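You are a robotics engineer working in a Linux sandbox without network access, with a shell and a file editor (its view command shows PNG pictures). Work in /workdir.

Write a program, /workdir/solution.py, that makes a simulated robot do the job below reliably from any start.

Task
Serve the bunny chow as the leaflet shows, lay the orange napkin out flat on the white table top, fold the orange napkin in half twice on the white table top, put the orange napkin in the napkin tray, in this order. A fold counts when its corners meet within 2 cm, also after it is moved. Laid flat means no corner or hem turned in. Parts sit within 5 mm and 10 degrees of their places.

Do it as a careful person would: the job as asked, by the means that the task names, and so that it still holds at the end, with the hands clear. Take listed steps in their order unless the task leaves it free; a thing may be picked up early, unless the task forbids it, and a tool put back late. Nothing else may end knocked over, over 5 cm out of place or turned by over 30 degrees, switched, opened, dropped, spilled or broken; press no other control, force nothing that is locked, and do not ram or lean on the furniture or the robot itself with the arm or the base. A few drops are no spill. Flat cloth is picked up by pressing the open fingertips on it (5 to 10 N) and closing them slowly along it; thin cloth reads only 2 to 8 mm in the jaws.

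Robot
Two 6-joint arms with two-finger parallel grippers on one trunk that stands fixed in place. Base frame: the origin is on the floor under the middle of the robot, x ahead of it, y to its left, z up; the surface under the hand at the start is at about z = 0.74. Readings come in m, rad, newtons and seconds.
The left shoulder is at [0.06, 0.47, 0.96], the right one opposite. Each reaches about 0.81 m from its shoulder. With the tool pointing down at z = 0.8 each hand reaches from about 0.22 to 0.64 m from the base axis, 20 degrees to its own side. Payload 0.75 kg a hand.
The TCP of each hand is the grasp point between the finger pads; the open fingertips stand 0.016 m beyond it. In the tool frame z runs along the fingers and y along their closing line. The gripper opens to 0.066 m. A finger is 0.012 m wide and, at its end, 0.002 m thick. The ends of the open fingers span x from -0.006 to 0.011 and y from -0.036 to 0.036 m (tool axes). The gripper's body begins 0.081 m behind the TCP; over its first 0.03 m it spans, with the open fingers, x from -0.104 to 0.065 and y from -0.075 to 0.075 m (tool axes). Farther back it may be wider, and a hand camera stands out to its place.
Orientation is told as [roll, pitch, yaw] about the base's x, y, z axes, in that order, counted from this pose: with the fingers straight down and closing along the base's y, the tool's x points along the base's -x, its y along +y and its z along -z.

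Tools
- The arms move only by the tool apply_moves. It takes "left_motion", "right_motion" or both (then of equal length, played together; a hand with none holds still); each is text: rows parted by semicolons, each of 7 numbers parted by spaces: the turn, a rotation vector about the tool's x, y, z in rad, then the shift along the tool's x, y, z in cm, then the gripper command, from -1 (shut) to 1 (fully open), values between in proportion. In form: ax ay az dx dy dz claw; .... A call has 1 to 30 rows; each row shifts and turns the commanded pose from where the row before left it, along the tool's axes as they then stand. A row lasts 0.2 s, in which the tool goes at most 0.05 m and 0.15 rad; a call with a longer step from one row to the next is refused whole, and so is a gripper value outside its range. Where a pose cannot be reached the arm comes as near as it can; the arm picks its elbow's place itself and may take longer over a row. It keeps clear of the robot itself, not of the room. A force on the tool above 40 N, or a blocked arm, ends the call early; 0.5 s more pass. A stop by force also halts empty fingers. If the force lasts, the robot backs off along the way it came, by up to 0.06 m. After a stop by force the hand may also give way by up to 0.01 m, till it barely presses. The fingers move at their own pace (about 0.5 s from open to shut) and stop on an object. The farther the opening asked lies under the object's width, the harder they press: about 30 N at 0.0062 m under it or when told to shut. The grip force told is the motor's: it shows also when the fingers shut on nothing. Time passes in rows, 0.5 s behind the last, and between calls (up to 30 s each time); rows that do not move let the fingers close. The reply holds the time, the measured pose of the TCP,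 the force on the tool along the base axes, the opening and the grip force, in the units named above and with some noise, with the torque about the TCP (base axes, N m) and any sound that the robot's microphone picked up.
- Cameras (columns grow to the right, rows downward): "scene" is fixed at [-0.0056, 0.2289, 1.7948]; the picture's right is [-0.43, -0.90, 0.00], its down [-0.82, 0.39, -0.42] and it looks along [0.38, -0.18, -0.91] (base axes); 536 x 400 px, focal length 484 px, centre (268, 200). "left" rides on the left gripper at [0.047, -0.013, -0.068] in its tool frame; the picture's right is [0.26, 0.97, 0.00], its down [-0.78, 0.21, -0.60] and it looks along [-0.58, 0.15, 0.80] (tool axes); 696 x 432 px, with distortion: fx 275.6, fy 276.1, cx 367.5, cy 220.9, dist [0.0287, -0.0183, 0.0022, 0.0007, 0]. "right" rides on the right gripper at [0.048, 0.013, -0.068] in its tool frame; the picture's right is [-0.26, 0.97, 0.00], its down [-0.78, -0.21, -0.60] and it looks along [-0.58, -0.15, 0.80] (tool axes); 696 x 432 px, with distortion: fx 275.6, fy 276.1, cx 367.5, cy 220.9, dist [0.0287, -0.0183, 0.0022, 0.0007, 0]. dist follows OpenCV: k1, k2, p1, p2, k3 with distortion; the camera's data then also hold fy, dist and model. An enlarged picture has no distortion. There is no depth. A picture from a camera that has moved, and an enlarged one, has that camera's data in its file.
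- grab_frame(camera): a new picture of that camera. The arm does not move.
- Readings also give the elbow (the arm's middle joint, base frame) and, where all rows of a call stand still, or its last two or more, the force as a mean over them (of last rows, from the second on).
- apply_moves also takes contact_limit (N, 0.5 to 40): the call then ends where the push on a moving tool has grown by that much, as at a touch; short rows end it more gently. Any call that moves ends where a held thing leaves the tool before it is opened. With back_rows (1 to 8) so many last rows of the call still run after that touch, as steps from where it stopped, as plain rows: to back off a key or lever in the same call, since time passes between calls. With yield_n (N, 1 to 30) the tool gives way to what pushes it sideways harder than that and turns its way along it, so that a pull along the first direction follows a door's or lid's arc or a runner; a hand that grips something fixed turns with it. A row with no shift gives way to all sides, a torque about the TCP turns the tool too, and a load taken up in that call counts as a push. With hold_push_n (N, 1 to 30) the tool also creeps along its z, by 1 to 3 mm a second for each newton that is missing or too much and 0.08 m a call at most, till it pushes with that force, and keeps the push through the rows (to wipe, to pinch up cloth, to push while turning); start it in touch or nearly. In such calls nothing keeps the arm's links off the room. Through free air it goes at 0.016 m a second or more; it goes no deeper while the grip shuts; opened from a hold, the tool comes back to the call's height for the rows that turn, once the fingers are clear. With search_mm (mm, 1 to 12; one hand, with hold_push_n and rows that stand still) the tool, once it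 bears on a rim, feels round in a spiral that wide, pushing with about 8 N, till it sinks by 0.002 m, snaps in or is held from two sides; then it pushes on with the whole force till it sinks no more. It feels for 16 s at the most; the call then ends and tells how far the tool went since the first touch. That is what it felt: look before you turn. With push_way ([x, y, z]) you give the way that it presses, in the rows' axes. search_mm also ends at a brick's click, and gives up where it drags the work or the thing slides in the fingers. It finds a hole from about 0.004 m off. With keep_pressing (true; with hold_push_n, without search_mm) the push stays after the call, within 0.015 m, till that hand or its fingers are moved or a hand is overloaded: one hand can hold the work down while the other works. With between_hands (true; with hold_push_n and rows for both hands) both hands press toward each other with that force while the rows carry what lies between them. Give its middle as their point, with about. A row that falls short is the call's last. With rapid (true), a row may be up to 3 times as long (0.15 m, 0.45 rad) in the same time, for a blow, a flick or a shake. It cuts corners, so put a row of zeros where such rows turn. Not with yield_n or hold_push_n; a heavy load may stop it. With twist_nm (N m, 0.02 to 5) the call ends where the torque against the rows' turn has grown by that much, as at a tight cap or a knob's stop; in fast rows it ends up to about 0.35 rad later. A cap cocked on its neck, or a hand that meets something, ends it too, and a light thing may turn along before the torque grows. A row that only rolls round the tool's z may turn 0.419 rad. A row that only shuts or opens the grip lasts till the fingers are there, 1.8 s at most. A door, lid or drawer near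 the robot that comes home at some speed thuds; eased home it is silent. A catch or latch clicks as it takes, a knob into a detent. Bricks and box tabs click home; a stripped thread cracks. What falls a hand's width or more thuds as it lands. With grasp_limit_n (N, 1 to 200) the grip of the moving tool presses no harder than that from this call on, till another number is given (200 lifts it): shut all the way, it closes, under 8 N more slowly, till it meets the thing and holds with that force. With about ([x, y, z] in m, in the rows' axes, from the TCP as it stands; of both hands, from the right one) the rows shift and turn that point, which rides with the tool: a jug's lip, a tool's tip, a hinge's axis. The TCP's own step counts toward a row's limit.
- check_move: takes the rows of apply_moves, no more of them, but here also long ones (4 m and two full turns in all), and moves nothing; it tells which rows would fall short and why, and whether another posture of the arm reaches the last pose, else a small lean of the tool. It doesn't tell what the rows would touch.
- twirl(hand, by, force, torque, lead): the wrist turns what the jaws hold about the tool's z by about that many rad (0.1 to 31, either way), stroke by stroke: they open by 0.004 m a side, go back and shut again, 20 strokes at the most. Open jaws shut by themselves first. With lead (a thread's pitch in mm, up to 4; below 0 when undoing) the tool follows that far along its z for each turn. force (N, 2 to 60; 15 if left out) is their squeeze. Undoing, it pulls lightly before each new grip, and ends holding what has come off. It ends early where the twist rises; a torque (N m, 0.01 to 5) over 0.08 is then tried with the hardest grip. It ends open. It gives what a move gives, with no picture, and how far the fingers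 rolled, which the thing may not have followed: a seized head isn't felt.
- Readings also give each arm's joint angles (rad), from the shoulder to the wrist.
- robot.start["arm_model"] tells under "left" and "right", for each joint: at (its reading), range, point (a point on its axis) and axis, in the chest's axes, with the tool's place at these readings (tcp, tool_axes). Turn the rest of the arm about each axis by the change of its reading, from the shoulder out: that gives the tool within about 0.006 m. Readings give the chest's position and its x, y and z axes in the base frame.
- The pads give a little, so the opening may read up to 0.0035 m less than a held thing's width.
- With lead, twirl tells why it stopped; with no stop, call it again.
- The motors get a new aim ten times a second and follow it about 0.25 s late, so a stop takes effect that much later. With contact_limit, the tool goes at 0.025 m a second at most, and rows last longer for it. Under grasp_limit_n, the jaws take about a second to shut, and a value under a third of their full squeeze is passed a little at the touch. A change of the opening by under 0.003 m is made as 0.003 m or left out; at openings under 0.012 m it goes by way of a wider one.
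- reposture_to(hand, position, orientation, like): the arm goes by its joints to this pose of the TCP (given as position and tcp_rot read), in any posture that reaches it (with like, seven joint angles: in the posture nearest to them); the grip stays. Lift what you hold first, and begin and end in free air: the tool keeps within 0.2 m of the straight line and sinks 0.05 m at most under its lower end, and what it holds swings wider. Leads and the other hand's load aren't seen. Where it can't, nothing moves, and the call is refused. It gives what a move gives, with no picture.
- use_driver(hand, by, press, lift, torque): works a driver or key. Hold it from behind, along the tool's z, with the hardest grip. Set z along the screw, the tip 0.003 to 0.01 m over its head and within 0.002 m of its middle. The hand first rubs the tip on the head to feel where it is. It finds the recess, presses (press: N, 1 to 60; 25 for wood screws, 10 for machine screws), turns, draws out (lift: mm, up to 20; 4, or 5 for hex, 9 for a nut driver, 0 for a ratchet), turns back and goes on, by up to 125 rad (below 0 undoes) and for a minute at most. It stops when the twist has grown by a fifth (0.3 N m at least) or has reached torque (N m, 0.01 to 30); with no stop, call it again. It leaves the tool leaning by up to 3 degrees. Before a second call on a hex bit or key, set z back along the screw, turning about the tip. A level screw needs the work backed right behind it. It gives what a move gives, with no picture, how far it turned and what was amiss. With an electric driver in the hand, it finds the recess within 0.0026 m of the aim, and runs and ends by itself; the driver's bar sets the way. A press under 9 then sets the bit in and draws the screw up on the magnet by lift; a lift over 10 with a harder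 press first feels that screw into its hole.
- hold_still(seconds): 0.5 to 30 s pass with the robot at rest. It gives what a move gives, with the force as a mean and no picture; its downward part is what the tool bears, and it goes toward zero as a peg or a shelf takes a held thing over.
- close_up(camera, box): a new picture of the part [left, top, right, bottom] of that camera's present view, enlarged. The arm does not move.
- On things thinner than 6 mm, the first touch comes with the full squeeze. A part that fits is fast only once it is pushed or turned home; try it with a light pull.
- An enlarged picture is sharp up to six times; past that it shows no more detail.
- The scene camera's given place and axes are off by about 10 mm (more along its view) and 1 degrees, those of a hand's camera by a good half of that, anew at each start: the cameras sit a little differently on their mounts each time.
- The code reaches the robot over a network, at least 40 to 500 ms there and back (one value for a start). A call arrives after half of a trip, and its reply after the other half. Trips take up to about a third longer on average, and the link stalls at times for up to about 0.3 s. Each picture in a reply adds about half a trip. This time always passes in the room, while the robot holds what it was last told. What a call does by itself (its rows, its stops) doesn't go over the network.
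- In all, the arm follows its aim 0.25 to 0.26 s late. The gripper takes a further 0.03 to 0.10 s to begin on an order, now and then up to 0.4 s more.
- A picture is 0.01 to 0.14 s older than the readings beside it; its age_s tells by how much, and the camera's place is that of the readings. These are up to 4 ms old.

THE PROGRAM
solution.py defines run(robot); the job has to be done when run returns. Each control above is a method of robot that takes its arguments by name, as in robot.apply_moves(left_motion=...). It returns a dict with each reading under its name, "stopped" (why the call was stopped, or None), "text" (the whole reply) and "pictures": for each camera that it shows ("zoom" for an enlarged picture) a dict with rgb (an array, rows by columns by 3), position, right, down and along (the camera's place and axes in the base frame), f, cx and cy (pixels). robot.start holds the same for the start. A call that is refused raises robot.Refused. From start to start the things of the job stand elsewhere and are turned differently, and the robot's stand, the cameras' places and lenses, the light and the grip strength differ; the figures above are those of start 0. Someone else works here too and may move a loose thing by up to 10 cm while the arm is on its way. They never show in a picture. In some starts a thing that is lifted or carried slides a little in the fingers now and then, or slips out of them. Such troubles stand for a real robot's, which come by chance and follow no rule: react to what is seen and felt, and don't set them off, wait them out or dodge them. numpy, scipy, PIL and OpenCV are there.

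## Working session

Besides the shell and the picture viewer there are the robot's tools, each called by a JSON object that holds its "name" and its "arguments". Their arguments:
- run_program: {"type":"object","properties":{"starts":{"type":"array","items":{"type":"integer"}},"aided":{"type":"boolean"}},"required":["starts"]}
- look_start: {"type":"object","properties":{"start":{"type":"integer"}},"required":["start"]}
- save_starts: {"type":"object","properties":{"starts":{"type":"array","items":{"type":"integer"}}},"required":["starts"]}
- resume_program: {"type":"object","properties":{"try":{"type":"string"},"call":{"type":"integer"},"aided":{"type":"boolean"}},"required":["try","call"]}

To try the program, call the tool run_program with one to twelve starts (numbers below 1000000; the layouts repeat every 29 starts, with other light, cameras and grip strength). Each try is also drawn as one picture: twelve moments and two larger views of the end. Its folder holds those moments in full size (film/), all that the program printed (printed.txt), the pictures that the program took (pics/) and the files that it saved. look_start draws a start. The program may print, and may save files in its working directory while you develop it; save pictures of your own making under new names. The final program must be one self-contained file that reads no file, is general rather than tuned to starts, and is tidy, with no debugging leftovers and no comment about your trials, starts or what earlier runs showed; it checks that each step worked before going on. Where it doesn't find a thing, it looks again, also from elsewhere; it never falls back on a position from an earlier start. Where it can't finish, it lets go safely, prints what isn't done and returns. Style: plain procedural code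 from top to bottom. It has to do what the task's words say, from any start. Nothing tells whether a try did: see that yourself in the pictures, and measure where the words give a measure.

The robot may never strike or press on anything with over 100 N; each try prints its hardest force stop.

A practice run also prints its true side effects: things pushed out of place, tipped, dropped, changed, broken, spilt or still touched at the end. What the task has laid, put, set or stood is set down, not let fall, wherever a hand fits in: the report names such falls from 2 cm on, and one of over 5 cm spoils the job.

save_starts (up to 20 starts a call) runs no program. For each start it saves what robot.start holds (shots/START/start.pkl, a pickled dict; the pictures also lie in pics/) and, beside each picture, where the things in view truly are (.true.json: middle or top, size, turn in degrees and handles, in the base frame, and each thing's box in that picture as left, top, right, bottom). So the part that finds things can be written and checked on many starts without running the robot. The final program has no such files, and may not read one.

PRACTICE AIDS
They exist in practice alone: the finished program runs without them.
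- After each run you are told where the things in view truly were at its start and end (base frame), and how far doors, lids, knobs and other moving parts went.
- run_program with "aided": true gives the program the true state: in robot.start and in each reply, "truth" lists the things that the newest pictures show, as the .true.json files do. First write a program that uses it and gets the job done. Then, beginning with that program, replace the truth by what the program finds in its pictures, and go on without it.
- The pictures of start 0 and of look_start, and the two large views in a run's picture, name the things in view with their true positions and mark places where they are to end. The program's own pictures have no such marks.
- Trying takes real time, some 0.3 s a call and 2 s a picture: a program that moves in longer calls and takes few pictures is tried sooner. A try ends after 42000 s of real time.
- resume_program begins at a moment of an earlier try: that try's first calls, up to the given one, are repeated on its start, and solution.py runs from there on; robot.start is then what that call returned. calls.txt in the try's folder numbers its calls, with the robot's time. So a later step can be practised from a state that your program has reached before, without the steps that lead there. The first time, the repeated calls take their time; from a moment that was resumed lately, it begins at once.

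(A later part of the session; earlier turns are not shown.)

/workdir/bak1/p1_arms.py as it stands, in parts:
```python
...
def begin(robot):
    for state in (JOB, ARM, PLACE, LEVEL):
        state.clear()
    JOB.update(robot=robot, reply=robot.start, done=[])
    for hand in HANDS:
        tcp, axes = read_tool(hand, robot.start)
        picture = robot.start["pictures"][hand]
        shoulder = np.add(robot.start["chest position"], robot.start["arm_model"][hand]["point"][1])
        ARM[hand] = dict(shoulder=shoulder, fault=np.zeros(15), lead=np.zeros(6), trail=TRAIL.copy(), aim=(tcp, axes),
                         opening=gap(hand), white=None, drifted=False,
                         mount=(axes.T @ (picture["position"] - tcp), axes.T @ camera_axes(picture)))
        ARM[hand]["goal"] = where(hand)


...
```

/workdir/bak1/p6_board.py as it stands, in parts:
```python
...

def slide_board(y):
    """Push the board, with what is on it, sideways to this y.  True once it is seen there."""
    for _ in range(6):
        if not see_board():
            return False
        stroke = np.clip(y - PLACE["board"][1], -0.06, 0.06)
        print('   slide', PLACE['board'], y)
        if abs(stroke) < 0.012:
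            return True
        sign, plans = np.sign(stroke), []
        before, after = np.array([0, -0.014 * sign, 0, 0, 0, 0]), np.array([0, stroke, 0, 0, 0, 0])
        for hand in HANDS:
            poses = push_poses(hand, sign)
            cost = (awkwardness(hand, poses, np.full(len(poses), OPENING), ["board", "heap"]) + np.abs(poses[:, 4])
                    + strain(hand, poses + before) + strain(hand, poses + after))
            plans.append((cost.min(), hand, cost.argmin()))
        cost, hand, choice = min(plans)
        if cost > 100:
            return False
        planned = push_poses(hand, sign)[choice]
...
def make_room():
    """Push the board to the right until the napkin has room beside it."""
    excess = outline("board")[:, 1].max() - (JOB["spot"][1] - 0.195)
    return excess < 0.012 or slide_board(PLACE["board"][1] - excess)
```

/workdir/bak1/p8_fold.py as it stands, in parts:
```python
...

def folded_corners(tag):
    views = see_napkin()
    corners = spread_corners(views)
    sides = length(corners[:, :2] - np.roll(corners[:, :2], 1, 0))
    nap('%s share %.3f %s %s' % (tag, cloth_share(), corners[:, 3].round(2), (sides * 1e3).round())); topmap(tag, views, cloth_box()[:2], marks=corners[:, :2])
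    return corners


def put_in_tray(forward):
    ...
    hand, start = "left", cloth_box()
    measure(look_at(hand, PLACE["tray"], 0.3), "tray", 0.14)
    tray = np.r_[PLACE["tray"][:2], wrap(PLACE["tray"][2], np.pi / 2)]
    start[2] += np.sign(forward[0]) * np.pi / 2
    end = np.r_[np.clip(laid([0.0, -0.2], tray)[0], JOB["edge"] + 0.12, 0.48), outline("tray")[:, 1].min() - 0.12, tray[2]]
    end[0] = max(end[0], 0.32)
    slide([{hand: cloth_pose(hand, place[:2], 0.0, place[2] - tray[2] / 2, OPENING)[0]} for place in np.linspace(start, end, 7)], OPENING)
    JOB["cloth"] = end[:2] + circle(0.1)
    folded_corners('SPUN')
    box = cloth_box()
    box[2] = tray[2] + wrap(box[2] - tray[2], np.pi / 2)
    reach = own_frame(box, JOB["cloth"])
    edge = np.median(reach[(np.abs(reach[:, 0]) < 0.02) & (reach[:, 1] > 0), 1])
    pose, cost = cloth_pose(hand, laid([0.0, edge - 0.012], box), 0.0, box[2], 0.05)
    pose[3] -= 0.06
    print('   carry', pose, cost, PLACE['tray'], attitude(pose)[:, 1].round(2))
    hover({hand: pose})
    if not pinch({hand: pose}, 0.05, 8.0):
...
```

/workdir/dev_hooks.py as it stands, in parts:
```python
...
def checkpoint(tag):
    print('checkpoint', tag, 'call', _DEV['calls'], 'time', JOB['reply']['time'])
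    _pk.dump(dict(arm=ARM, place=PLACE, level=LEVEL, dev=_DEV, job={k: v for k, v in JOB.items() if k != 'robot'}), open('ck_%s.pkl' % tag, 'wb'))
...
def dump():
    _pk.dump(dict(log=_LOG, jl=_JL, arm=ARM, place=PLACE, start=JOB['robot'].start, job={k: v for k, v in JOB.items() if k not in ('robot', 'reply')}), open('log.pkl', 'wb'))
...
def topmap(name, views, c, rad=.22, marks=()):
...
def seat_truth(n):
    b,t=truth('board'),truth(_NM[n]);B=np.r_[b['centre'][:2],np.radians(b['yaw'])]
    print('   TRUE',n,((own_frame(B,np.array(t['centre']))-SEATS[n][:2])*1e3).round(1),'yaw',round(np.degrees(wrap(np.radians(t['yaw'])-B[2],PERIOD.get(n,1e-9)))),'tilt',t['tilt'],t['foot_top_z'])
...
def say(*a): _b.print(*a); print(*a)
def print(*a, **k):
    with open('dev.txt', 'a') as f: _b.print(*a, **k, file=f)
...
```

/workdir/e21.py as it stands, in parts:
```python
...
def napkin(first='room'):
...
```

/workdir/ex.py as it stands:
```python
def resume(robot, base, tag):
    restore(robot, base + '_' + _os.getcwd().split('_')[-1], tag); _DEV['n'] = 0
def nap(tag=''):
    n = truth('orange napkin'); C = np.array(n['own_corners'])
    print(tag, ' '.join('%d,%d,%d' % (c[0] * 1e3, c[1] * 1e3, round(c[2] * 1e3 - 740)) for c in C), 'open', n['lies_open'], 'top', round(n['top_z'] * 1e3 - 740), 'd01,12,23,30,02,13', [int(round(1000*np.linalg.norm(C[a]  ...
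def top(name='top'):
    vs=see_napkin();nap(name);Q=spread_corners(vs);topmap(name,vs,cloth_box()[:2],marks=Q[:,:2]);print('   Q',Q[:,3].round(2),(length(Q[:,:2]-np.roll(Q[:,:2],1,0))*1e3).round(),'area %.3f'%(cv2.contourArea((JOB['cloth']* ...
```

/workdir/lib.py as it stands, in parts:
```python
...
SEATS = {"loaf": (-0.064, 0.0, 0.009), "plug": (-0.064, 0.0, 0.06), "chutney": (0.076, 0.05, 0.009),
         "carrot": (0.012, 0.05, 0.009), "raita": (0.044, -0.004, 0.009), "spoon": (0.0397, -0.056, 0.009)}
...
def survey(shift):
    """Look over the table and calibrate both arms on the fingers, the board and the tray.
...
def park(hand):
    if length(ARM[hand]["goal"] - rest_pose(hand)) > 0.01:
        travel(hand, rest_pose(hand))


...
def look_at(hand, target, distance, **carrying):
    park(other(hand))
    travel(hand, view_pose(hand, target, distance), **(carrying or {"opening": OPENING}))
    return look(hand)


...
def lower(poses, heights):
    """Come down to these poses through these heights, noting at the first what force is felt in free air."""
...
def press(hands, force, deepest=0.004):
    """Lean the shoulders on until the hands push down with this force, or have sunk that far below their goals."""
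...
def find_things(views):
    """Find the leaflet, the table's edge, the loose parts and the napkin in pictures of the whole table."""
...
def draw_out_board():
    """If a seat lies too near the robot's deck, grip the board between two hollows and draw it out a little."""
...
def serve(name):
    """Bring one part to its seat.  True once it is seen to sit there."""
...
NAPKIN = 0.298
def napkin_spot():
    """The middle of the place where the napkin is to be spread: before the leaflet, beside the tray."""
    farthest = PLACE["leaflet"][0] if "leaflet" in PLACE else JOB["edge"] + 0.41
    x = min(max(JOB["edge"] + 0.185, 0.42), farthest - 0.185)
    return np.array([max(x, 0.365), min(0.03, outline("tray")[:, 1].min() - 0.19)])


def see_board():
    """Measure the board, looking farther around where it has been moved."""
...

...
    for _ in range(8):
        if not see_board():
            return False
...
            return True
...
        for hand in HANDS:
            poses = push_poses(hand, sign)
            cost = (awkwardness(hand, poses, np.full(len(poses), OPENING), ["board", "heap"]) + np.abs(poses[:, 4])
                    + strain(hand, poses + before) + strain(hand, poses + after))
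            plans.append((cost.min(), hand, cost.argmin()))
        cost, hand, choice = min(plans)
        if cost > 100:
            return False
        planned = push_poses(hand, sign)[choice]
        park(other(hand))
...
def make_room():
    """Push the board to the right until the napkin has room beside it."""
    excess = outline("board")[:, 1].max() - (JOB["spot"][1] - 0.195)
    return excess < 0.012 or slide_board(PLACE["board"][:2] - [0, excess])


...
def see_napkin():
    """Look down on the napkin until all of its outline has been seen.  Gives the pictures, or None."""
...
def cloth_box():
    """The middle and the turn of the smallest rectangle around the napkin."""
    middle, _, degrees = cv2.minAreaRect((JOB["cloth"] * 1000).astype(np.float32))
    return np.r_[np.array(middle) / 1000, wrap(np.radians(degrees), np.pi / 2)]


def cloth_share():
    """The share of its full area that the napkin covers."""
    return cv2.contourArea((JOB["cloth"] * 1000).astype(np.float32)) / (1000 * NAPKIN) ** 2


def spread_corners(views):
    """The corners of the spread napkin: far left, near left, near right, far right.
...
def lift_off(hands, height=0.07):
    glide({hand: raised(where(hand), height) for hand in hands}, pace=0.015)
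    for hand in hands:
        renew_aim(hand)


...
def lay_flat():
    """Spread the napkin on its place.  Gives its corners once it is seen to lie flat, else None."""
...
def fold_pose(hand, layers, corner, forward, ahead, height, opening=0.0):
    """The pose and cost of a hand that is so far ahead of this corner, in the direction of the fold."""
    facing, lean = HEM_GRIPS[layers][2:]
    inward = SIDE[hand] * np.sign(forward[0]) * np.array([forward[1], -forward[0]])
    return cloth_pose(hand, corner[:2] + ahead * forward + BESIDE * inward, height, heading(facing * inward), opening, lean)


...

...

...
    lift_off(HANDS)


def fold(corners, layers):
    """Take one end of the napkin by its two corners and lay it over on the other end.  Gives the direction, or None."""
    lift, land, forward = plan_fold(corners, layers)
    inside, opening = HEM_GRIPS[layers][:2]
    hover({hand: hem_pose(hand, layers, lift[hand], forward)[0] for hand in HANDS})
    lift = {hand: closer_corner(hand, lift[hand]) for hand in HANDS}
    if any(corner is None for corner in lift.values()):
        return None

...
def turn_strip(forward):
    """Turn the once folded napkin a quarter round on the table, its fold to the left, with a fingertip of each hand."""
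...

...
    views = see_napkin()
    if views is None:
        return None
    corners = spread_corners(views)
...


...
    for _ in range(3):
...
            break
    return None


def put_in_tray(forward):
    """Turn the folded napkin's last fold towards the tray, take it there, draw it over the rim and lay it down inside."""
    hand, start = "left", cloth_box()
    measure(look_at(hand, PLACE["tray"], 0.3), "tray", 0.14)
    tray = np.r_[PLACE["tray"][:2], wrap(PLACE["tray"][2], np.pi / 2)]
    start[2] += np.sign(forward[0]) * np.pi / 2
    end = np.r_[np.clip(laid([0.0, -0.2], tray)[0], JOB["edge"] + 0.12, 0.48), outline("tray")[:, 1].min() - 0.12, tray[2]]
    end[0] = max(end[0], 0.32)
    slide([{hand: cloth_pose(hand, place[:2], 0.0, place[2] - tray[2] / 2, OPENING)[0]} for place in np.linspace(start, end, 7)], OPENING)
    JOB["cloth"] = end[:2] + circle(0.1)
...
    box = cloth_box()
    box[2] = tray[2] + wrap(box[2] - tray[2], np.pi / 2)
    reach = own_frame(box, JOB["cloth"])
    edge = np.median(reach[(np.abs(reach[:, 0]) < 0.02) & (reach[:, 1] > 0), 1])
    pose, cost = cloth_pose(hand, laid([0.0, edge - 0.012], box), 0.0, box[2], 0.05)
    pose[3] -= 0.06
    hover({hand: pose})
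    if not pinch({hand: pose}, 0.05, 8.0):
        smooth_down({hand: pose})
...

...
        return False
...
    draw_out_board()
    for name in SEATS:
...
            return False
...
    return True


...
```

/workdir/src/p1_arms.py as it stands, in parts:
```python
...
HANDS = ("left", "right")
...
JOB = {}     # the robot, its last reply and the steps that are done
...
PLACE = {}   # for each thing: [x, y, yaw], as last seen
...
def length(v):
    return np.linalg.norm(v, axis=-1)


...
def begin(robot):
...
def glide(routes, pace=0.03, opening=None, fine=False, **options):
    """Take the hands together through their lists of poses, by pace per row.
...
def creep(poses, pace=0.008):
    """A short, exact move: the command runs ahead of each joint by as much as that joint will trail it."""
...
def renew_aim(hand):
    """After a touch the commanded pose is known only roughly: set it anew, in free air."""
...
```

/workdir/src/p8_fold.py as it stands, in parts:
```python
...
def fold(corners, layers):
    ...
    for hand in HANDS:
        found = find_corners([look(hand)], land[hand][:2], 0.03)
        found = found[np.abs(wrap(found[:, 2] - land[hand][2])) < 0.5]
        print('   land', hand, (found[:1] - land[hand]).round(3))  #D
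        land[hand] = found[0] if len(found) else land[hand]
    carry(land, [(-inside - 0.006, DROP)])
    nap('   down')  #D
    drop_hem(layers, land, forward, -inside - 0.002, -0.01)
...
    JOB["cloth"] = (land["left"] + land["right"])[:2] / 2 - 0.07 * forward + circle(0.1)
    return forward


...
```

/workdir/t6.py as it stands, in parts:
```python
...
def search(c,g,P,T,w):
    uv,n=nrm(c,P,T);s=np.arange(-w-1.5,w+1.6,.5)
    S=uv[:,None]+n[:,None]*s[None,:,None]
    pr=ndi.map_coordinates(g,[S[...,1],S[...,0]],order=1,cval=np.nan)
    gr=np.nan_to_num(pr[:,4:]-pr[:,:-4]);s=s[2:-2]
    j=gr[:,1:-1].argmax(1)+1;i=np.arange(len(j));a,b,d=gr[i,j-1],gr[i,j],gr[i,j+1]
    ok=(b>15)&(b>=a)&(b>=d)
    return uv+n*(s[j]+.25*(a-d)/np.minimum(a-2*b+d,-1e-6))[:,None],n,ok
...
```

View /workdir/v/a.png

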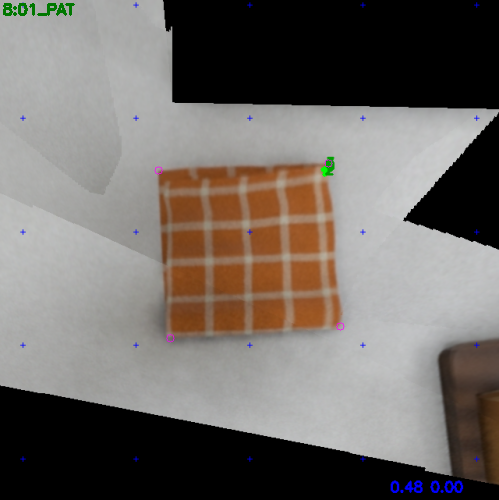

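```bash
cd /workdir && mkdir -p bak1 && cp src/*.py bak1/ && python3 - <<'P'
import re,glob
pat=re.compile(r"; (?=(nap|seat_truth|aim_truth|topmap|print|cv2\.imwrite)\()")
for f in sorted(glob.glob('src/p*.py')):
    out=[]
    for l in open(f).read().split('\n'):
        ind=re.match(r' *',l).group()
        if re.match(r" *(print|nap|topmap)\(",l): out.append(l+'  #D');continue
        m=pat.search(l)
        if m: out+= [l[:m.start()], ind+l[m.end():]+'  #D']
        else: out.append(l)
    open(f,'w').write('\n'.join(out))
P
cat > build.sh <<'E'
#!/bin/bash
# build.sh [experiment files]: concatenates the sources into solution.py; with none, the final program
cd /workdir
if [ -n "$1" ]; then cat src/p*.py dev_hooks.py "$@" > solution.py; else cat src/p*.py | grep -v '#D$' > solution.py; fi
cat src/p*.py | grep -v '#D$' > lib.py; python3 -m py_compile solution.py lib.py
E
python3 - <<'P'
s=open('/workdir/src/p6_board.py').read()
s=s.replace('''def slide_board(y):
    """Push the board, with what is on it, sideways to this y.  True once it is seen there."""
    for _ in range(6):
        if not see_board():
            return False
        stroke = np.clip(y - PLACE["board"][1], -0.06, 0.06)
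        print('   slide', PLACE['board'], y)  #D
        if abs(stroke) < 0.012:
            return True
        sign, plans = np.sign(stroke), []
        before, after = np.array([0, -0.014 * sign, 0, 0, 0, 0]), np.array([0, stroke, 0, 0, 0, 0])
''','''def slide_board(target):
    """Push the board, with what is on it, sideways to this point.  True once it is seen there."""
    for _ in range(8):
        if not see_board():
            return False
        ahead, aside = np.clip(target[:2] - PLACE["board"][:2], -0.06, 0.06)
        print('   slide', PLACE['board'], target)  #D
        if abs(aside) < 0.012:
            return True
        sign, plans = np.sign(aside), []
        before = np.array([0, -0.014 * sign, 0, 0, 0, 0])
        after = np.array([np.clip(ahead, -0.2 * abs(aside), 0.2 * abs(aside)), aside, 0, 0, 0, 0])
''')
s=s.replace('slide_board(PLACE["board"][1] - excess)','slide_board(PLACE["board"][:2] - [0, excess])')
open('/workdir/src/p6_board.py','w').write(s)

s=open('/workdir/src/p8_fold.py').read()
s=s.replace('''def fold(corners, layers):''','''def pat_hem(layers, corners, forward):
    """A pinched hem keeps some of its bend: brush it over with the shut fingers and pat it down."""
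    def poses(ahead, height):
        return {hand: fold_pose(hand, layers, corners[hand], forward, ahead, height)[0] for hand in HANDS}

    glide(poses(-0.038, 0.05), pace=0.015, opening=0.0)
    lower(poses(-0.038, 0.008 + 0.004 * layers), [0.014, 0.004, 0.0])
    creep(poses(-0.012, 0.008 + 0.004 * layers))
    creep(poses(-0.008, 0.004 * layers))
    press(HANDS, 4.0, 0.012)
    lift_off(HANDS)


def fold(corners, layers):''')
s=s.replace('''    nap('   dropped')  #D
''','''    nap('   dropped')  #D
    pat_hem(layers, land, forward)
''')
i=s.index('def folded_corners');j=s.index('def put_in_tray')
s=s[:i]+'''def lies_in_layers(layers):
    """Look at the napkin.  Gives its corners if it lies as a clean rectangle of so many layers, else None."""
    views = see_napkin()
    if views is None:
        return None
    corners = spread_corners(views)
    sides = np.sort(length(corners[:, :2] - np.roll(corners[:, :2], 1, 0)))
    excess = sides - NAPKIN / np.repeat([min(layers, 2), max(layers / 2, 1)], 2)
    nap('L%d share %.3f %s %s' % (layers, cloth_share(), corners[:, 3].round(2), (excess * 1e3).round())); topmap('L%d' % layers, views, cloth_box()[:2], marks=corners[:, :2])  #D
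    return corners if excess.min() > -0.03 and excess.max() < 0.016 and 0.88 < layers * cloth_share() < 1.08 else None


def fold_surely(corners, layers):
    """Fold the napkin, taking it anew where a grip fails.  Gives the direction once the fold is seen to be good, else None."""
    for _ in range(3):
        forward = fold(corners, layers)
        if forward is not None:
            return None if lies_in_layers(2 * layers) is None else forward
        corners = lies_in_layers(layers)
        if corners is None:
            break
    return None


'''+s[j:]
s=s.replace("    folded_corners('SPUN')\n","    lies_in_layers(4)\n")
open('/workdir/src/p8_fold.py','w').write(s)
P
cat > src/p9_run.py <<'E'


# ---------------------------------------------------------------- the job

NAPKIN_STEPS = ("napkin laid flat", "first fold", "second fold", "napkin in the tray")


def serve_all():
    """Look over the table and put the parts on the board in the leaflet's order.  True if all sit there."""
    views = survey(0.0) or survey(0.03) or survey(-0.04)
    if not views:
        return False
    find_things(views[:6])
    JOB["home"] = PLACE["board"].copy()
    draw_out_board()
    for name in SEATS:
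        JOB['tag'] = name  #D
        if not serve(name):
            return False
        JOB["done"].append(name)
    checkpoint('served')  #D
    return True


def fold_twice():
    """Spread the napkin and fold it twice.  Gives the direction of the last fold, or None."""
    JOB["done"] = list(SEATS)
    corners = lay_flat()
    if corners is None:
        return None
    JOB["done"].append("napkin laid flat")
    JOB['Q'] = corners; checkpoint('flat')  #D
    forward = fold_surely(corners, 1)
    if forward is None:
        return None
    JOB['fw'] = forward; checkpoint('f1')  #D
    turn_strip(forward)
    corners = lies_in_layers(2)
    if corners is None:
        return None
    JOB["done"].append("first fold")
    JOB['Q'] = corners; checkpoint('turned')  #D
    return fold_surely(corners, 2)


def do_napkin():
    JOB["spot"] = napkin_spot()
    print('NAPKIN spot', JOB['spot'], JOB['edge'], PLACE.get('leaflet'), PLACE['tray'])  #D
    make_room()
    checkpoint('room')  #D
    forward = fold_twice()
    if forward is None:
        return
    JOB["done"].append("second fold")
    JOB['fw'] = forward; checkpoint('f2')  #D
    if put_in_tray(forward):
        JOB["done"].append("napkin in the tray")
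    topmap('tray', [look_at('left', PLACE['tray'], .3)], PLACE['tray']); checkpoint('tray')  #D
    if slide_board(JOB["home"]):
        JOB["done"].append("board back in its place")


def run(robot):
    begin(robot)
    for hand in HANDS:
        renew_aim(hand)
    if serve_all():
        do_napkin()
    for hand in HANDS:
        park(hand)
    missing = [step for step in (*SEATS, *NAPKIN_STEPS, "board back in its place") if step not in JOB["done"]]
    if missing:
        say("Not done:", ", ".join(missing))
E
sed -i 's/opening=gap(hand), white=None, drifted=False,/opening=gap(hand), white=None, drifted=True,/' src/p1_arms.py
cat > e25.py <<'E'
_run=run
def run(robot):
    try: _run(robot)
    finally:
        print('END',JOB['done'],JOB['reply']['time'])
        for n in JOB['done'][:6]: seat_truth(n)
        dump()
E
./build.sh ex.py e25.py; grep -n "def serve_all" solution.py; python3 - <<'P'
s=open('/workdir/ex.py').read();open('/workdir/ex.py','w').write(s[:s.index('def serve_all')])
P
./build.sh ex.py e25.py; grep -n "def serve_all" solution.py; grep -n "print\|nap(" lib.py
```

```text
2012:def serve_all():
2172:def serve_all(robot):
2012:def serve_all():
Sorry: IndentationError: unexpected indent (solution.py, line 1776)Sorry: IndentationError: unexpected indent (solution.py, line 1776)
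```

{"name": "run_program", "arguments": {"starts": [0,1,2,3,4,5,6,7,9,10], "aided": true}}

```text
start 0: the program crashed; ended at 0 s after 0 calls; force stops 0; side effects: none; picture: runs/070_start0/film.png
truly, at the start (base frame, m): serving board middle [0.292, -0.208, 0.748], turned -93.0 degrees; curry-filled loaf middle [0.448, -0.098, 0.77], turned 59.0 degrees; bread plug middle [0.383, 0.008, 0.752], turned -14.0 degrees; sambal spoon middle [0.485, -0.198, 0.746], turned -155.0 degrees; carrot sambal dish middle [0.55, -0.083, 0.756], turned 143.0 degrees; chutney dish middle [0.382, -0.402, 0.756], turned -6.0 degrees; raita dish middle [0.277, -0.375, 0.756], turned -136.0 degrees; orange napkin middle [0.471, 0.186, 0.759], its own corners [[0.447, 0.205, 0.741], [0.422, 0.133, 0.749], [0.506, 0.051, 0.741], [0.531, 0.258, 0.743]], 28% lying open; tray top [0.389, 0.428, 0.745], turned -78.0 degrees; napkin tray middle [0.389, 0.428, 0.754], turned -78.0 degrees; leaflet middle [0.715, -0.168, 0.873], turned -92.0 degrees
truly, at the end (base frame, m): serving board middle [0.292, -0.208, 0.748], turned -93.0 degrees; curry-filled loaf middle [0.448, -0.098, 0.77], turned 59.0 degrees; bread plug middle [0.383, 0.008, 0.752], turned -14.0 degrees; sambal spoon middle [0.485, -0.198, 0.746], turned -155.0 degrees; carrot sambal dish middle [0.55, -0.083, 0.756], turned 143.0 degrees; chutney dish middle [0.382, -0.402, 0.756], turned -6.0 degrees; raita dish middle [0.277, -0.375, 0.756], turned -136.0 degrees; orange napkin middle [0.471, 0.186, 0.759], its own corners [[0.447, 0.205, 0.741], [0.422, 0.133, 0.749], [0.506, 0.051, 0.741], [0.531, 0.258, 0.743]], 28% lying open; tray top [0.389, 0.428, 0.745], turned -78.0 degrees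; napkin tray middle [0.389, 0.428, 0.754], turned -78.0 degrees; leaflet middle [0.715, -0.168, 0.873], turned -92.0 degrees
Traceback (most recent call last):
  File "solution.py", line 1776
    nap()  #D
IndentationError: unexpected indent

start 1: the program crashed; ended at 0 s after 0 calls; force stops 0; side effects: none; picture: runs/070_start1/film.png
truly, at the start (base frame, m): serving board middle [0.341, -0.168, 0.748], turned -96.0 degrees; curry-filled loaf middle [0.492, -0.443, 0.77], turned 79.0 degrees; bread plug middle [0.586, 0.037, 0.752], turned -86.0 degrees; sambal spoon middle [0.469, -0.121, 0.746], turned 88.0 degrees; carrot sambal dish middle [0.535, -0.325, 0.756], turned -18.0 degrees; chutney dish middle [0.553, -0.059, 0.756], turned -13.0 degrees; raita dish middle [0.334, -0.352, 0.756], turned 115.0 degrees; orange napkin middle [0.475, 0.188, 0.755], its own corners [[0.447, 0.202, 0.74], [0.418, 0.111, 0.76], [0.496, 0.051, 0.741], [0.566, 0.292, 0.741]], 38% lying open; white table top top [0.556, 0.04, 0.74], turned -90.0 degrees; tray top [0.38, 0.401, 0.745], turned -88.0 degrees; leaflet middle [0.769, -0.151, 0.873], turned -91.0 degrees; napkin tray middle [0.38, 0.401, 0.754], turned -88.0 degrees
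truly, at the end (base frame, m): serving board middle [0.341, -0.168, 0.748], turned -96.0 degrees; curry-filled loaf middle [0.492, -0.443, 0.77], turned 79.0 degrees; bread plug middle [0.586, 0.037, 0.752], turned -86.0 degrees; sambal spoon middle [0.469, -0.121, 0.746], turned 88.0 degrees; carrot sambal dish middle [0.535, -0.325, 0.756], turned -18.0 degrees; chutney dish middle [0.553, -0.059, 0.756], turned -13.0 degrees; raita dish middle [0.334, -0.352, 0.756], turned 115.0 degrees; orange napkin middle [0.475, 0.188, 0.755], its own corners [[0.447, 0.202, 0.74], [0.418, 0.111, 0.76], [0.496, 0.051, 0.741], [0.566, 0.292, 0.741]], 38% lying open; white table top top [0.556, 0.04, 0.74], turned -90.0 degrees; tray top [0.38, 0.401, 0.745], turned -88.0 degrees; leaflet middle [0.769, -0.151, 0.873], turned -91.0 degrees; napkin tray middle [0.38, 0.401, 0.754], turned -88.0 degrees
Traceback (most recent call last):
  File "solution.py", line 1776
    nap()  #D
IndentationError: unexpected indent

start 2: the program crashed; ended at 0 s after 0 calls; force stops 0; side effects: none; picture: runs/070_start2/film.png
truly, at the start (base frame, m): serving board middle [0.314, -0.221, 0.748], turned 91.0 degrees; curry-filled loaf middle [0.547, -0.224, 0.77], turned 0.0 degrees; bread plug middle [0.465, -0.168, 0.752], turned 75.0 degrees; sambal spoon middle [0.489, -0.012, 0.746], turned 53.0 degrees; carrot sambal dish middle [0.495, -0.325, 0.756], turned 16.0 degrees; chutney dish middle [0.372, -0.393, 0.756], turned 81.0 degrees; raita dish middle [0.533, -0.417, 0.756], turned -43.0 degrees; orange napkin middle [0.443, 0.174, 0.763], its own corners [[0.427, 0.206, 0.741], [0.385, 0.115, 0.762], [0.442, 0.046, 0.741], [0.521, 0.225, 0.744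]], 27% lying open; white table top top [0.506, 0.04, 0.74], turned -90.0 degrees; tray top [0.346, 0.463, 0.745], turned -79.0 degrees; napkin tray middle [0.346, 0.463, 0.754], turned -79.0 degrees; leaflet middle [0.714, -0.152, 0.873], turned -89.0 degrees
truly, at the end (base frame, m): serving board middle [0.314, -0.221, 0.748], turned 91.0 degrees; curry-filled loaf middle [0.547, -0.224, 0.77], turned 0.0 degrees; bread plug middle [0.465, -0.168, 0.752], turned 75.0 degrees; sambal spoon middle [0.489, -0.012, 0.746], turned 53.0 degrees; carrot sambal dish middle [0.495, -0.325, 0.756], turned 16.0 degrees; chutney dish middle [0.372, -0.393, 0.756], turned 81.0 degrees; raita dish middle [0.533, -0.417, 0.756], turned -43.0 degrees; orange napkin middle [0.443, 0.174, 0.763], its own corners [[0.427, 0.206, 0.741], [0.385, 0.115, 0.762], [0.442, 0.046, 0.741], [0.521, 0.225, 0.744]], 27% lying open; white table top top [0.506, 0.04, 0.74], turned -90.0 degrees; tray top [0.346, 0.463, 0.745], turned -79.0 degrees; napkin tray middle [0.346, 0.463, 0.754], turned -79.0 degrees; leaflet middle [0.714, -0.152, 0.873], turned -89.0 degrees
Traceback (most recent call last):
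  File "solution.py", line 1776
    nap()  #D
IndentationError: unexpected indent

start 3: the program crashed; ended at 0 s after 0 calls; force stops 0; side effects: none; picture: runs/070_start3/film.png
truly, at the start (base frame, m): serving board middle [0.263, -0.196, 0.748], turned -91.0 degrees; curry-filled loaf middle [0.436, -0.282, 0.77], turned 85.0 degrees; bread plug middle [0.407, 0.0, 0.752], turned 158.0 degrees; sambal spoon middle [0.424, -0.1, 0.746], turned -175.0 degrees; carrot sambal dish middle [0.399, -0.385, 0.756], turned -76.0 degrees; chutney dish middle [0.389, -0.163, 0.756], turned 176.0 degrees; raita dish middle [0.343, -0.473, 0.756], turned 29.0 degrees; orange napkin middle [0.373, 0.183, 0.758], its own corners [[0.348, 0.197, 0.741], [0.331, 0.107, 0.746], [0.41, 0.06, 0.743], [0.429, 0.27, 0.741]], 30% lying open; white table top top [0.456, 0.04, 0.74], turned -90.0 degrees; tray top [0.365, 0.44, 0.745], turned -117.0 degrees; leaflet middle [0.654, -0.123, 0.873], turned -88.0 degrees; napkin tray middle [0.365, 0.44, 0.754], turned -117.0 degrees
truly, at the end (base frame, m): serving board middle [0.263, -0.196, 0.748], turned -91.0 degrees; curry-filled loaf middle [0.436, -0.282, 0.77], turned 85.0 degrees; bread plug middle [0.407, 0.0, 0.752], turned 158.0 degrees; sambal spoon middle [0.424, -0.1, 0.746], turned -175.0 degrees; carrot sambal dish middle [0.399, -0.385, 0.756], turned -76.0 degrees; chutney dish middle [0.389, -0.163, 0.756], turned 176.0 degrees; raita dish middle [0.343, -0.473, 0.756], turned 29.0 degrees; orange napkin middle [0.373, 0.183, 0.758], its own corners [[0.348, 0.197, 0.741], [0.331, 0.107, 0.746], [0.41, 0.06, 0.743], [0.429, 0.27, 0.741]], 30% lying open; white table top top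 [0.456, 0.04, 0.74], turned -90.0 degrees; tray top [0.365, 0.44, 0.745], turned -117.0 degrees; leaflet middle [0.654, -0.123, 0.873], turned -88.0 degrees; napkin tray middle [0.365, 0.44, 0.754], turned -117.0 degrees
Traceback (most recent call last):
  File "solution.py", line 1776
    nap()  #D
IndentationError: unexpected indent

start 4: the program crashed; ended at 0 s after 0 calls; force stops 0; side effects: none; picture: runs/070_start4/film.png
truly, at the start (base frame, m): serving board middle [0.306, -0.225, 0.748], turned -90.0 degrees; curry-filled loaf middle [0.489, -0.283, 0.77], turned -157.0 degrees; bread plug middle [0.54, -0.162, 0.752], turned 11.0 degrees; sambal spoon middle [0.498, -0.047, 0.746], turned 32.0 degrees; carrot sambal dish middle [0.386, -0.446, 0.756], turned -2.0 degrees; chutney dish middle [0.38, -0.026, 0.756], turned 93.0 degrees; raita dish middle [0.306, -0.435, 0.756], turned -119.0 degrees; orange napkin middle [0.464, 0.106, 0.757], its own corners [[0.443, 0.14, 0.74], [0.389, 0.057, 0.761], [0.429, -0.034, 0.742], [0.568, 0.156, 0.741]], 36% lying open; white table top top [0.506, -0.01, 0.74], turned -90.0 degrees; tray top [0.449, 0.347, 0.745], turned -73.0 degrees; leaflet middle [0.716, -0.152, 0.873], turned -88.0 degrees; napkin tray middle [0.449, 0.347, 0.754], turned -73.0 degrees
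truly, at the end (base frame, m): serving board middle [0.306, -0.225, 0.748], turned -90.0 degrees; curry-filled loaf middle [0.489, -0.283, 0.77], turned -157.0 degrees; bread plug middle [0.54, -0.162, 0.752], turned 11.0 degrees; sambal spoon middle [0.498, -0.047, 0.746], turned 32.0 degrees; carrot sambal dish middle [0.386, -0.446, 0.756], turned -2.0 degrees; chutney dish middle [0.38, -0.026, 0.756], turned 93.0 degrees; raita dish middle [0.306, -0.435, 0.756], turned -119.0 degrees; orange napkin middle [0.464, 0.106, 0.757], its own corners [[0.443, 0.14, 0.74], [0.389, 0.057, 0.761], [0.429, -0.034, 0.742], [0.568, 0.156, 0.741]], 36% lying open; white table top top [0.506, -0.01, 0.74], turned -90.0 degrees; tray top [0.449, 0.347, 0.745], turned -73.0 degrees; leaflet middle [0.716, -0.152, 0.873], turned -88.0 degrees; napkin tray middle [0.449, 0.347, 0.754], turned -73.0 degrees
Traceback (most recent call last):
  File "solution.py", line 1776
    nap()  #D
IndentationError: unexpected indent

start 5: the program crashed; ended at 0 s after 0 calls; force stops 0; side effects: none; picture: runs/070_start5/film.png
truly, at the start (base frame, m): serving board middle [0.329, -0.271, 0.748], turned -88.0 degrees; curry-filled loaf middle [0.518, -0.321, 0.77], turned -5.0 degrees; bread plug middle [0.604, -0.318, 0.752], turned -85.0 degrees; sambal spoon middle [0.504, -0.141, 0.746], turned 44.0 degrees; carrot sambal dish middle [0.59, -0.513, 0.756], turned 118.0 degrees; chutney dish middle [0.546, -0.425, 0.756], turned -122.0 degrees; raita dish middle [0.296, -0.529, 0.756], turned -164.0 degrees; orange napkin middle [0.461, 0.053, 0.763], its own corners [[0.442, 0.082, 0.74], [0.4, 0.023, 0.754], [0.485, -0.08, 0.741], [0.515, 0.132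, 0.743]], 29% lying open; white table top top [0.556, -0.06, 0.74], turned -90.0 degrees; tray top [0.428, 0.373, 0.745], turned -123.0 degrees; napkin tray middle [0.428, 0.373, 0.754], turned -123.0 degrees
truly, at the end (base frame, m): serving board middle [0.329, -0.271, 0.748], turned -88.0 degrees; curry-filled loaf middle [0.518, -0.321, 0.77], turned -5.0 degrees; bread plug middle [0.604, -0.318, 0.752], turned -85.0 degrees; sambal spoon middle [0.504, -0.141, 0.746], turned 44.0 degrees; carrot sambal dish middle [0.59, -0.513, 0.756], turned 118.0 degrees; chutney dish middle [0.546, -0.425, 0.756], turned -122.0 degrees; raita dish middle [0.296, -0.529, 0.756], turned -164.0 degrees; orange napkin middle [0.461, 0.053, 0.763], its own corners [[0.442, 0.082, 0.74], [0.4, 0.023, 0.754], [0.485, -0.08, 0.741], [0.515, 0.132, 0.743]], 29% lying open; white table top top [0.556, -0.06, 0.74], turned -90.0 degrees; tray top [0.428, 0.373, 0.745], turned -123.0 degrees; napkin tray middle [0.428, 0.373, 0.754], turned -123.0 degrees
Traceback (most recent call last):
  File "solution.py", line 1776
    nap()  #D
IndentationError: unexpected indent

start 6: the program crashed; ended at 0 s after 0 calls; force stops 0; side effects: none; picture: runs/070_start6/film.png
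truly, at the start (base frame, m): serving board middle [0.414, -0.07, 0.748], turned 92.0 degrees; curry-filled loaf middle [0.53, -0.282, 0.77], turned -60.0 degrees; bread plug middle [0.368, -0.308, 0.752], turned -123.0 degrees; sambal spoon middle [0.584, 0.023, 0.746], turned -19.0 degrees; carrot sambal dish middle [0.627, -0.193, 0.756], turned 151.0 degrees; chutney dish middle [0.568, -0.091, 0.756], turned -96.0 degrees; raita dish middle [0.609, -0.384, 0.756], turned -33.0 degrees; orange napkin middle [0.559, 0.23, 0.759], its own corners [[0.536, 0.255, 0.74], [0.564, 0.155, 0.746], [0.599, 0.095, 0.741], [0.62, 0.304, 0.741]], 29% lying open; white table top top [0.606, 0.09, 0.74], turned -90.0 degrees; tray top [0.493, 0.513, 0.745], turned -94.0 degrees
truly, at the end (base frame, m): serving board middle [0.414, -0.07, 0.748], turned 92.0 degrees; curry-filled loaf middle [0.53, -0.282, 0.77], turned -60.0 degrees; bread plug middle [0.368, -0.308, 0.752], turned -123.0 degrees; sambal spoon middle [0.584, 0.023, 0.746], turned -19.0 degrees; carrot sambal dish middle [0.627, -0.193, 0.756], turned 151.0 degrees; chutney dish middle [0.568, -0.091, 0.756], turned -96.0 degrees; raita dish middle [0.609, -0.384, 0.756], turned -33.0 degrees; orange napkin middle [0.559, 0.23, 0.759], its own corners [[0.536, 0.255, 0.74], [0.564, 0.155, 0.746], [0.599, 0.095, 0.741], [0.62, 0.304, 0.741]], 29% lying open; white table top top [0.606, 0.09, 0.74], turned -90.0 degrees; tray top [0.493, 0.513, 0.745], turned -94.0 degrees
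Traceback (most recent call last):
  File "solution.py", line 1776
    nap()  #D
IndentationError: unexpected indent

start 7: the program crashed; ended at 0 s after 0 calls; force stops 0; side effects: none; picture: runs/070_start7/film.png
truly, at the start (base frame, m): serving board middle [0.313, -0.077, 0.748], turned -88.0 degrees; curry-filled loaf middle [0.487, -0.305, 0.77], turned 133.0 degrees; bread plug middle [0.468, -0.171, 0.752], turned 114.0 degrees; sambal spoon middle [0.52, 0.07, 0.746], turned -166.0 degrees; carrot sambal dish middle [0.25, -0.242, 0.756], turned 104.0 degrees; chutney dish middle [0.539, -0.024, 0.756], turned 35.0 degrees; raita dish middle [0.341, -0.259, 0.756], turned -174.0 degrees; orange napkin middle [0.385, 0.293, 0.76], its own corners [[0.371, 0.318, 0.741], [0.307, 0.247, 0.74], [0.361, 0.182, 0.741], [0.507, 0.354, 0.741]], 33% lying open; white table top top [0.506, 0.14, 0.74], turned -90.0 degrees; tray top [0.343, 0.558, 0.745], turned -71.0 degrees; leaflet middle [0.715, -0.024, 0.873], turned -91.0 degrees; napkin tray middle [0.343, 0.558, 0.754], turned -71.0 degrees
truly, at the end (base frame, m): serving board middle [0.313, -0.077, 0.748], turned -88.0 degrees; curry-filled loaf middle [0.487, -0.305, 0.77], turned 133.0 degrees; bread plug middle [0.468, -0.171, 0.752], turned 114.0 degrees; sambal spoon middle [0.52, 0.07, 0.746], turned -166.0 degrees; carrot sambal dish middle [0.25, -0.242, 0.756], turned 104.0 degrees; chutney dish middle [0.539, -0.024, 0.756], turned 35.0 degrees; raita dish middle [0.341, -0.259, 0.756], turned -174.0 degrees; orange napkin middle [0.385, 0.293, 0.76], its own corners [[0.371, 0.318, 0.741], [0.307, 0.247, 0.74], [0.361, 0.182, 0.741], [0.507, 0.354,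 0.741]], 33% lying open; white table top top [0.506, 0.14, 0.74], turned -90.0 degrees; tray top [0.343, 0.558, 0.745], turned -71.0 degrees; leaflet middle [0.715, -0.024, 0.873], turned -91.0 degrees; napkin tray middle [0.343, 0.558, 0.754], turned -71.0 degrees
Traceback (most recent call last):
  File "solution.py", line 1776
    nap()  #D
IndentationError: unexpected indent

start 9: the program crashed; ended at 0 s after 0 calls; force stops 0; side effects: none; picture: runs/070_start9/film.png
truly, at the start (base frame, m): serving board middle [0.245, -0.292, 0.748], turned -82.0 degrees; curry-filled loaf middle [0.466, -0.352, 0.77], turned 116.0 degrees; bread plug middle [0.443, -0.255, 0.752], turned 169.0 degrees; sambal spoon middle [0.468, -0.148, 0.746], turned 15.0 degrees; carrot sambal dish middle [0.403, -0.448, 0.756], turned 95.0 degrees; chutney dish middle [0.485, -0.489, 0.756], turned 12.0 degrees; raita dish middle [0.353, -0.537, 0.756], turned -30.0 degrees; orange napkin middle [0.353, 0.073, 0.758], its own corners [[0.319, 0.087, 0.741], [0.363, -0.029, 0.757], [0.4, -0.047, 0.741], [0.4, 0.174, 0.741]], 33% lying open; white table top top [0.456, -0.06, 0.74], turned -90.0 degrees; tray top [0.358, 0.328, 0.745], turned -99.0 degrees; leaflet middle [0.644, -0.21, 0.873], turned -90.0 degrees; napkin tray middle [0.358, 0.328, 0.754], turned -99.0 degrees
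truly, at the end (base frame, m): serving board middle [0.245, -0.292, 0.748], turned -82.0 degrees; curry-filled loaf middle [0.466, -0.352, 0.77], turned 116.0 degrees; bread plug middle [0.443, -0.255, 0.752], turned 169.0 degrees; sambal spoon middle [0.468, -0.148, 0.746], turned 15.0 degrees; carrot sambal dish middle [0.403, -0.448, 0.756], turned 95.0 degrees; chutney dish middle [0.485, -0.489, 0.756], turned 12.0 degrees; raita dish middle [0.353, -0.537, 0.756], turned -30.0 degrees; orange napkin middle [0.353, 0.073, 0.758], its own corners [[0.319, 0.087, 0.741], [0.363, -0.029, 0.757], [0.4, -0.047, 0.741], [0.4, 0.174, 0.741]], 33% lying open; white table top top [0.456, -0.06, 0.74], turned -90.0 degrees; tray top [0.358, 0.328, 0.745], turned -99.0 degrees; leaflet middle [0.644, -0.21, 0.873], turned -90.0 degrees; napkin tray middle [0.358, 0.328, 0.754], turned -99.0 degrees
Traceback (most recent call last):
  File "solution.py", line 1776
    nap()  #D
IndentationError: unexpected indent

start 10: the program crashed; ended at 0 s after 0 calls; force stops 0; side effects: none; picture: runs/070_start10/film.png
truly, at the start (base frame, m): serving board middle [0.356, -0.125, 0.748], turned -90.0 degrees; curry-filled loaf middle [0.563, -0.216, 0.77], turned -137.0 degrees; bread plug middle [0.518, 0.036, 0.752], turned -1.0 degrees; sambal spoon middle [0.586, -0.042, 0.746], turned 81.0 degrees; carrot sambal dish middle [0.31, -0.29, 0.756], turned 14.0 degrees; chutney dish middle [0.358, -0.397, 0.756], turned -140.0 degrees; raita dish middle [0.531, -0.35, 0.756], turned 39.0 degrees; orange napkin middle [0.47, 0.251, 0.757], its own corners [[0.455, 0.267, 0.741], [0.415, 0.215, 0.755], [0.449, 0.127, 0.741], [0.553, 0.3, 0.74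]], 30% lying open; white table top top [0.556, 0.09, 0.74], turned -90.0 degrees; tray top [0.493, 0.509, 0.745], turned -93.0 degrees
truly, at the end (base frame, m): serving board middle [0.356, -0.125, 0.748], turned -90.0 degrees; curry-filled loaf middle [0.563, -0.216, 0.77], turned -137.0 degrees; bread plug middle [0.518, 0.036, 0.752], turned -1.0 degrees; sambal spoon middle [0.586, -0.042, 0.746], turned 81.0 degrees; carrot sambal dish middle [0.31, -0.29, 0.756], turned 14.0 degrees; chutney dish middle [0.358, -0.397, 0.756], turned -140.0 degrees; raita dish middle [0.531, -0.35, 0.756], turned 39.0 degrees; orange napkin middle [0.47, 0.251, 0.757], its own corners [[0.455, 0.267, 0.741], [0.415, 0.215, 0.755], [0.449, 0.127, 0.741], [0.553, 0.3, 0.74]], 30% lying open; white table top top [0.556, 0.09, 0.74], turned -90.0 degrees; tray top [0.493, 0.509, 0.745], turned -93.0 degrees
Traceback (most recent call last):
  File "solution.py", line 1776
    nap()  #D
IndentationError: unexpected indent
```

```bash
cd /workdir && sed -i 's/^                nap()  #D$/    nap()  #D/' src/p7_napkin.py && sed -i 's/^        say("Not done:"/        print("Not done:"/' src/p9_run.py && ./build.sh ex.py e25.py && python3 -c "
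import solution, lib; print('ok')" ; python3 -m pyflakes solution.py 2>&1 | head; rm -f dev.txt; cat > undef.py <<'E'
import ast,sys,builtins
t=ast.parse(open(sys.argv[1]).read())
defs=set(dir(builtins));uses={}
for n in ast.walk(t):
    if isinstance(n,(ast.FunctionDef,ast.ClassDef)): defs.add(n.name)
    elif isinstance(n,ast.arg): defs.add(n.arg)
    elif isinstance(n,ast.alias): defs.add((n.asname or n.name).split('.')[0])
    elif isinstance(n,ast.ExceptHandler) and n.name: defs.add(n.name)
    elif isinstance(n,ast.Name):
        if isinstance(n.ctx,ast.Store): defs.add(n.id)
        else: uses[n.id]=n.lineno
print('undefined',[(k,v) for k,v in uses.items() if k not in defs])
if len(sys.argv)>2:
    top=[n.name for n in t.body if isinstance(n,ast.FunctionDef)]+[x.id for n in t.body if isinstance(n,ast.Assign) for g in n.targets for x in ast.walk(g) if isinstance(x,ast.Name)]
    print('unused',[k for k in top if k not in uses],'twice',{k for k in top if top.count(k)>1})
E
python3 undef.py solution.py; python3 undef.py lib.py u
```

```text
ok
python3.13: No module named pyflakes
undefined []
undefined []
unused ['ground_point', 'look_closer', 'WIDE_PINCH'] twice set()
```

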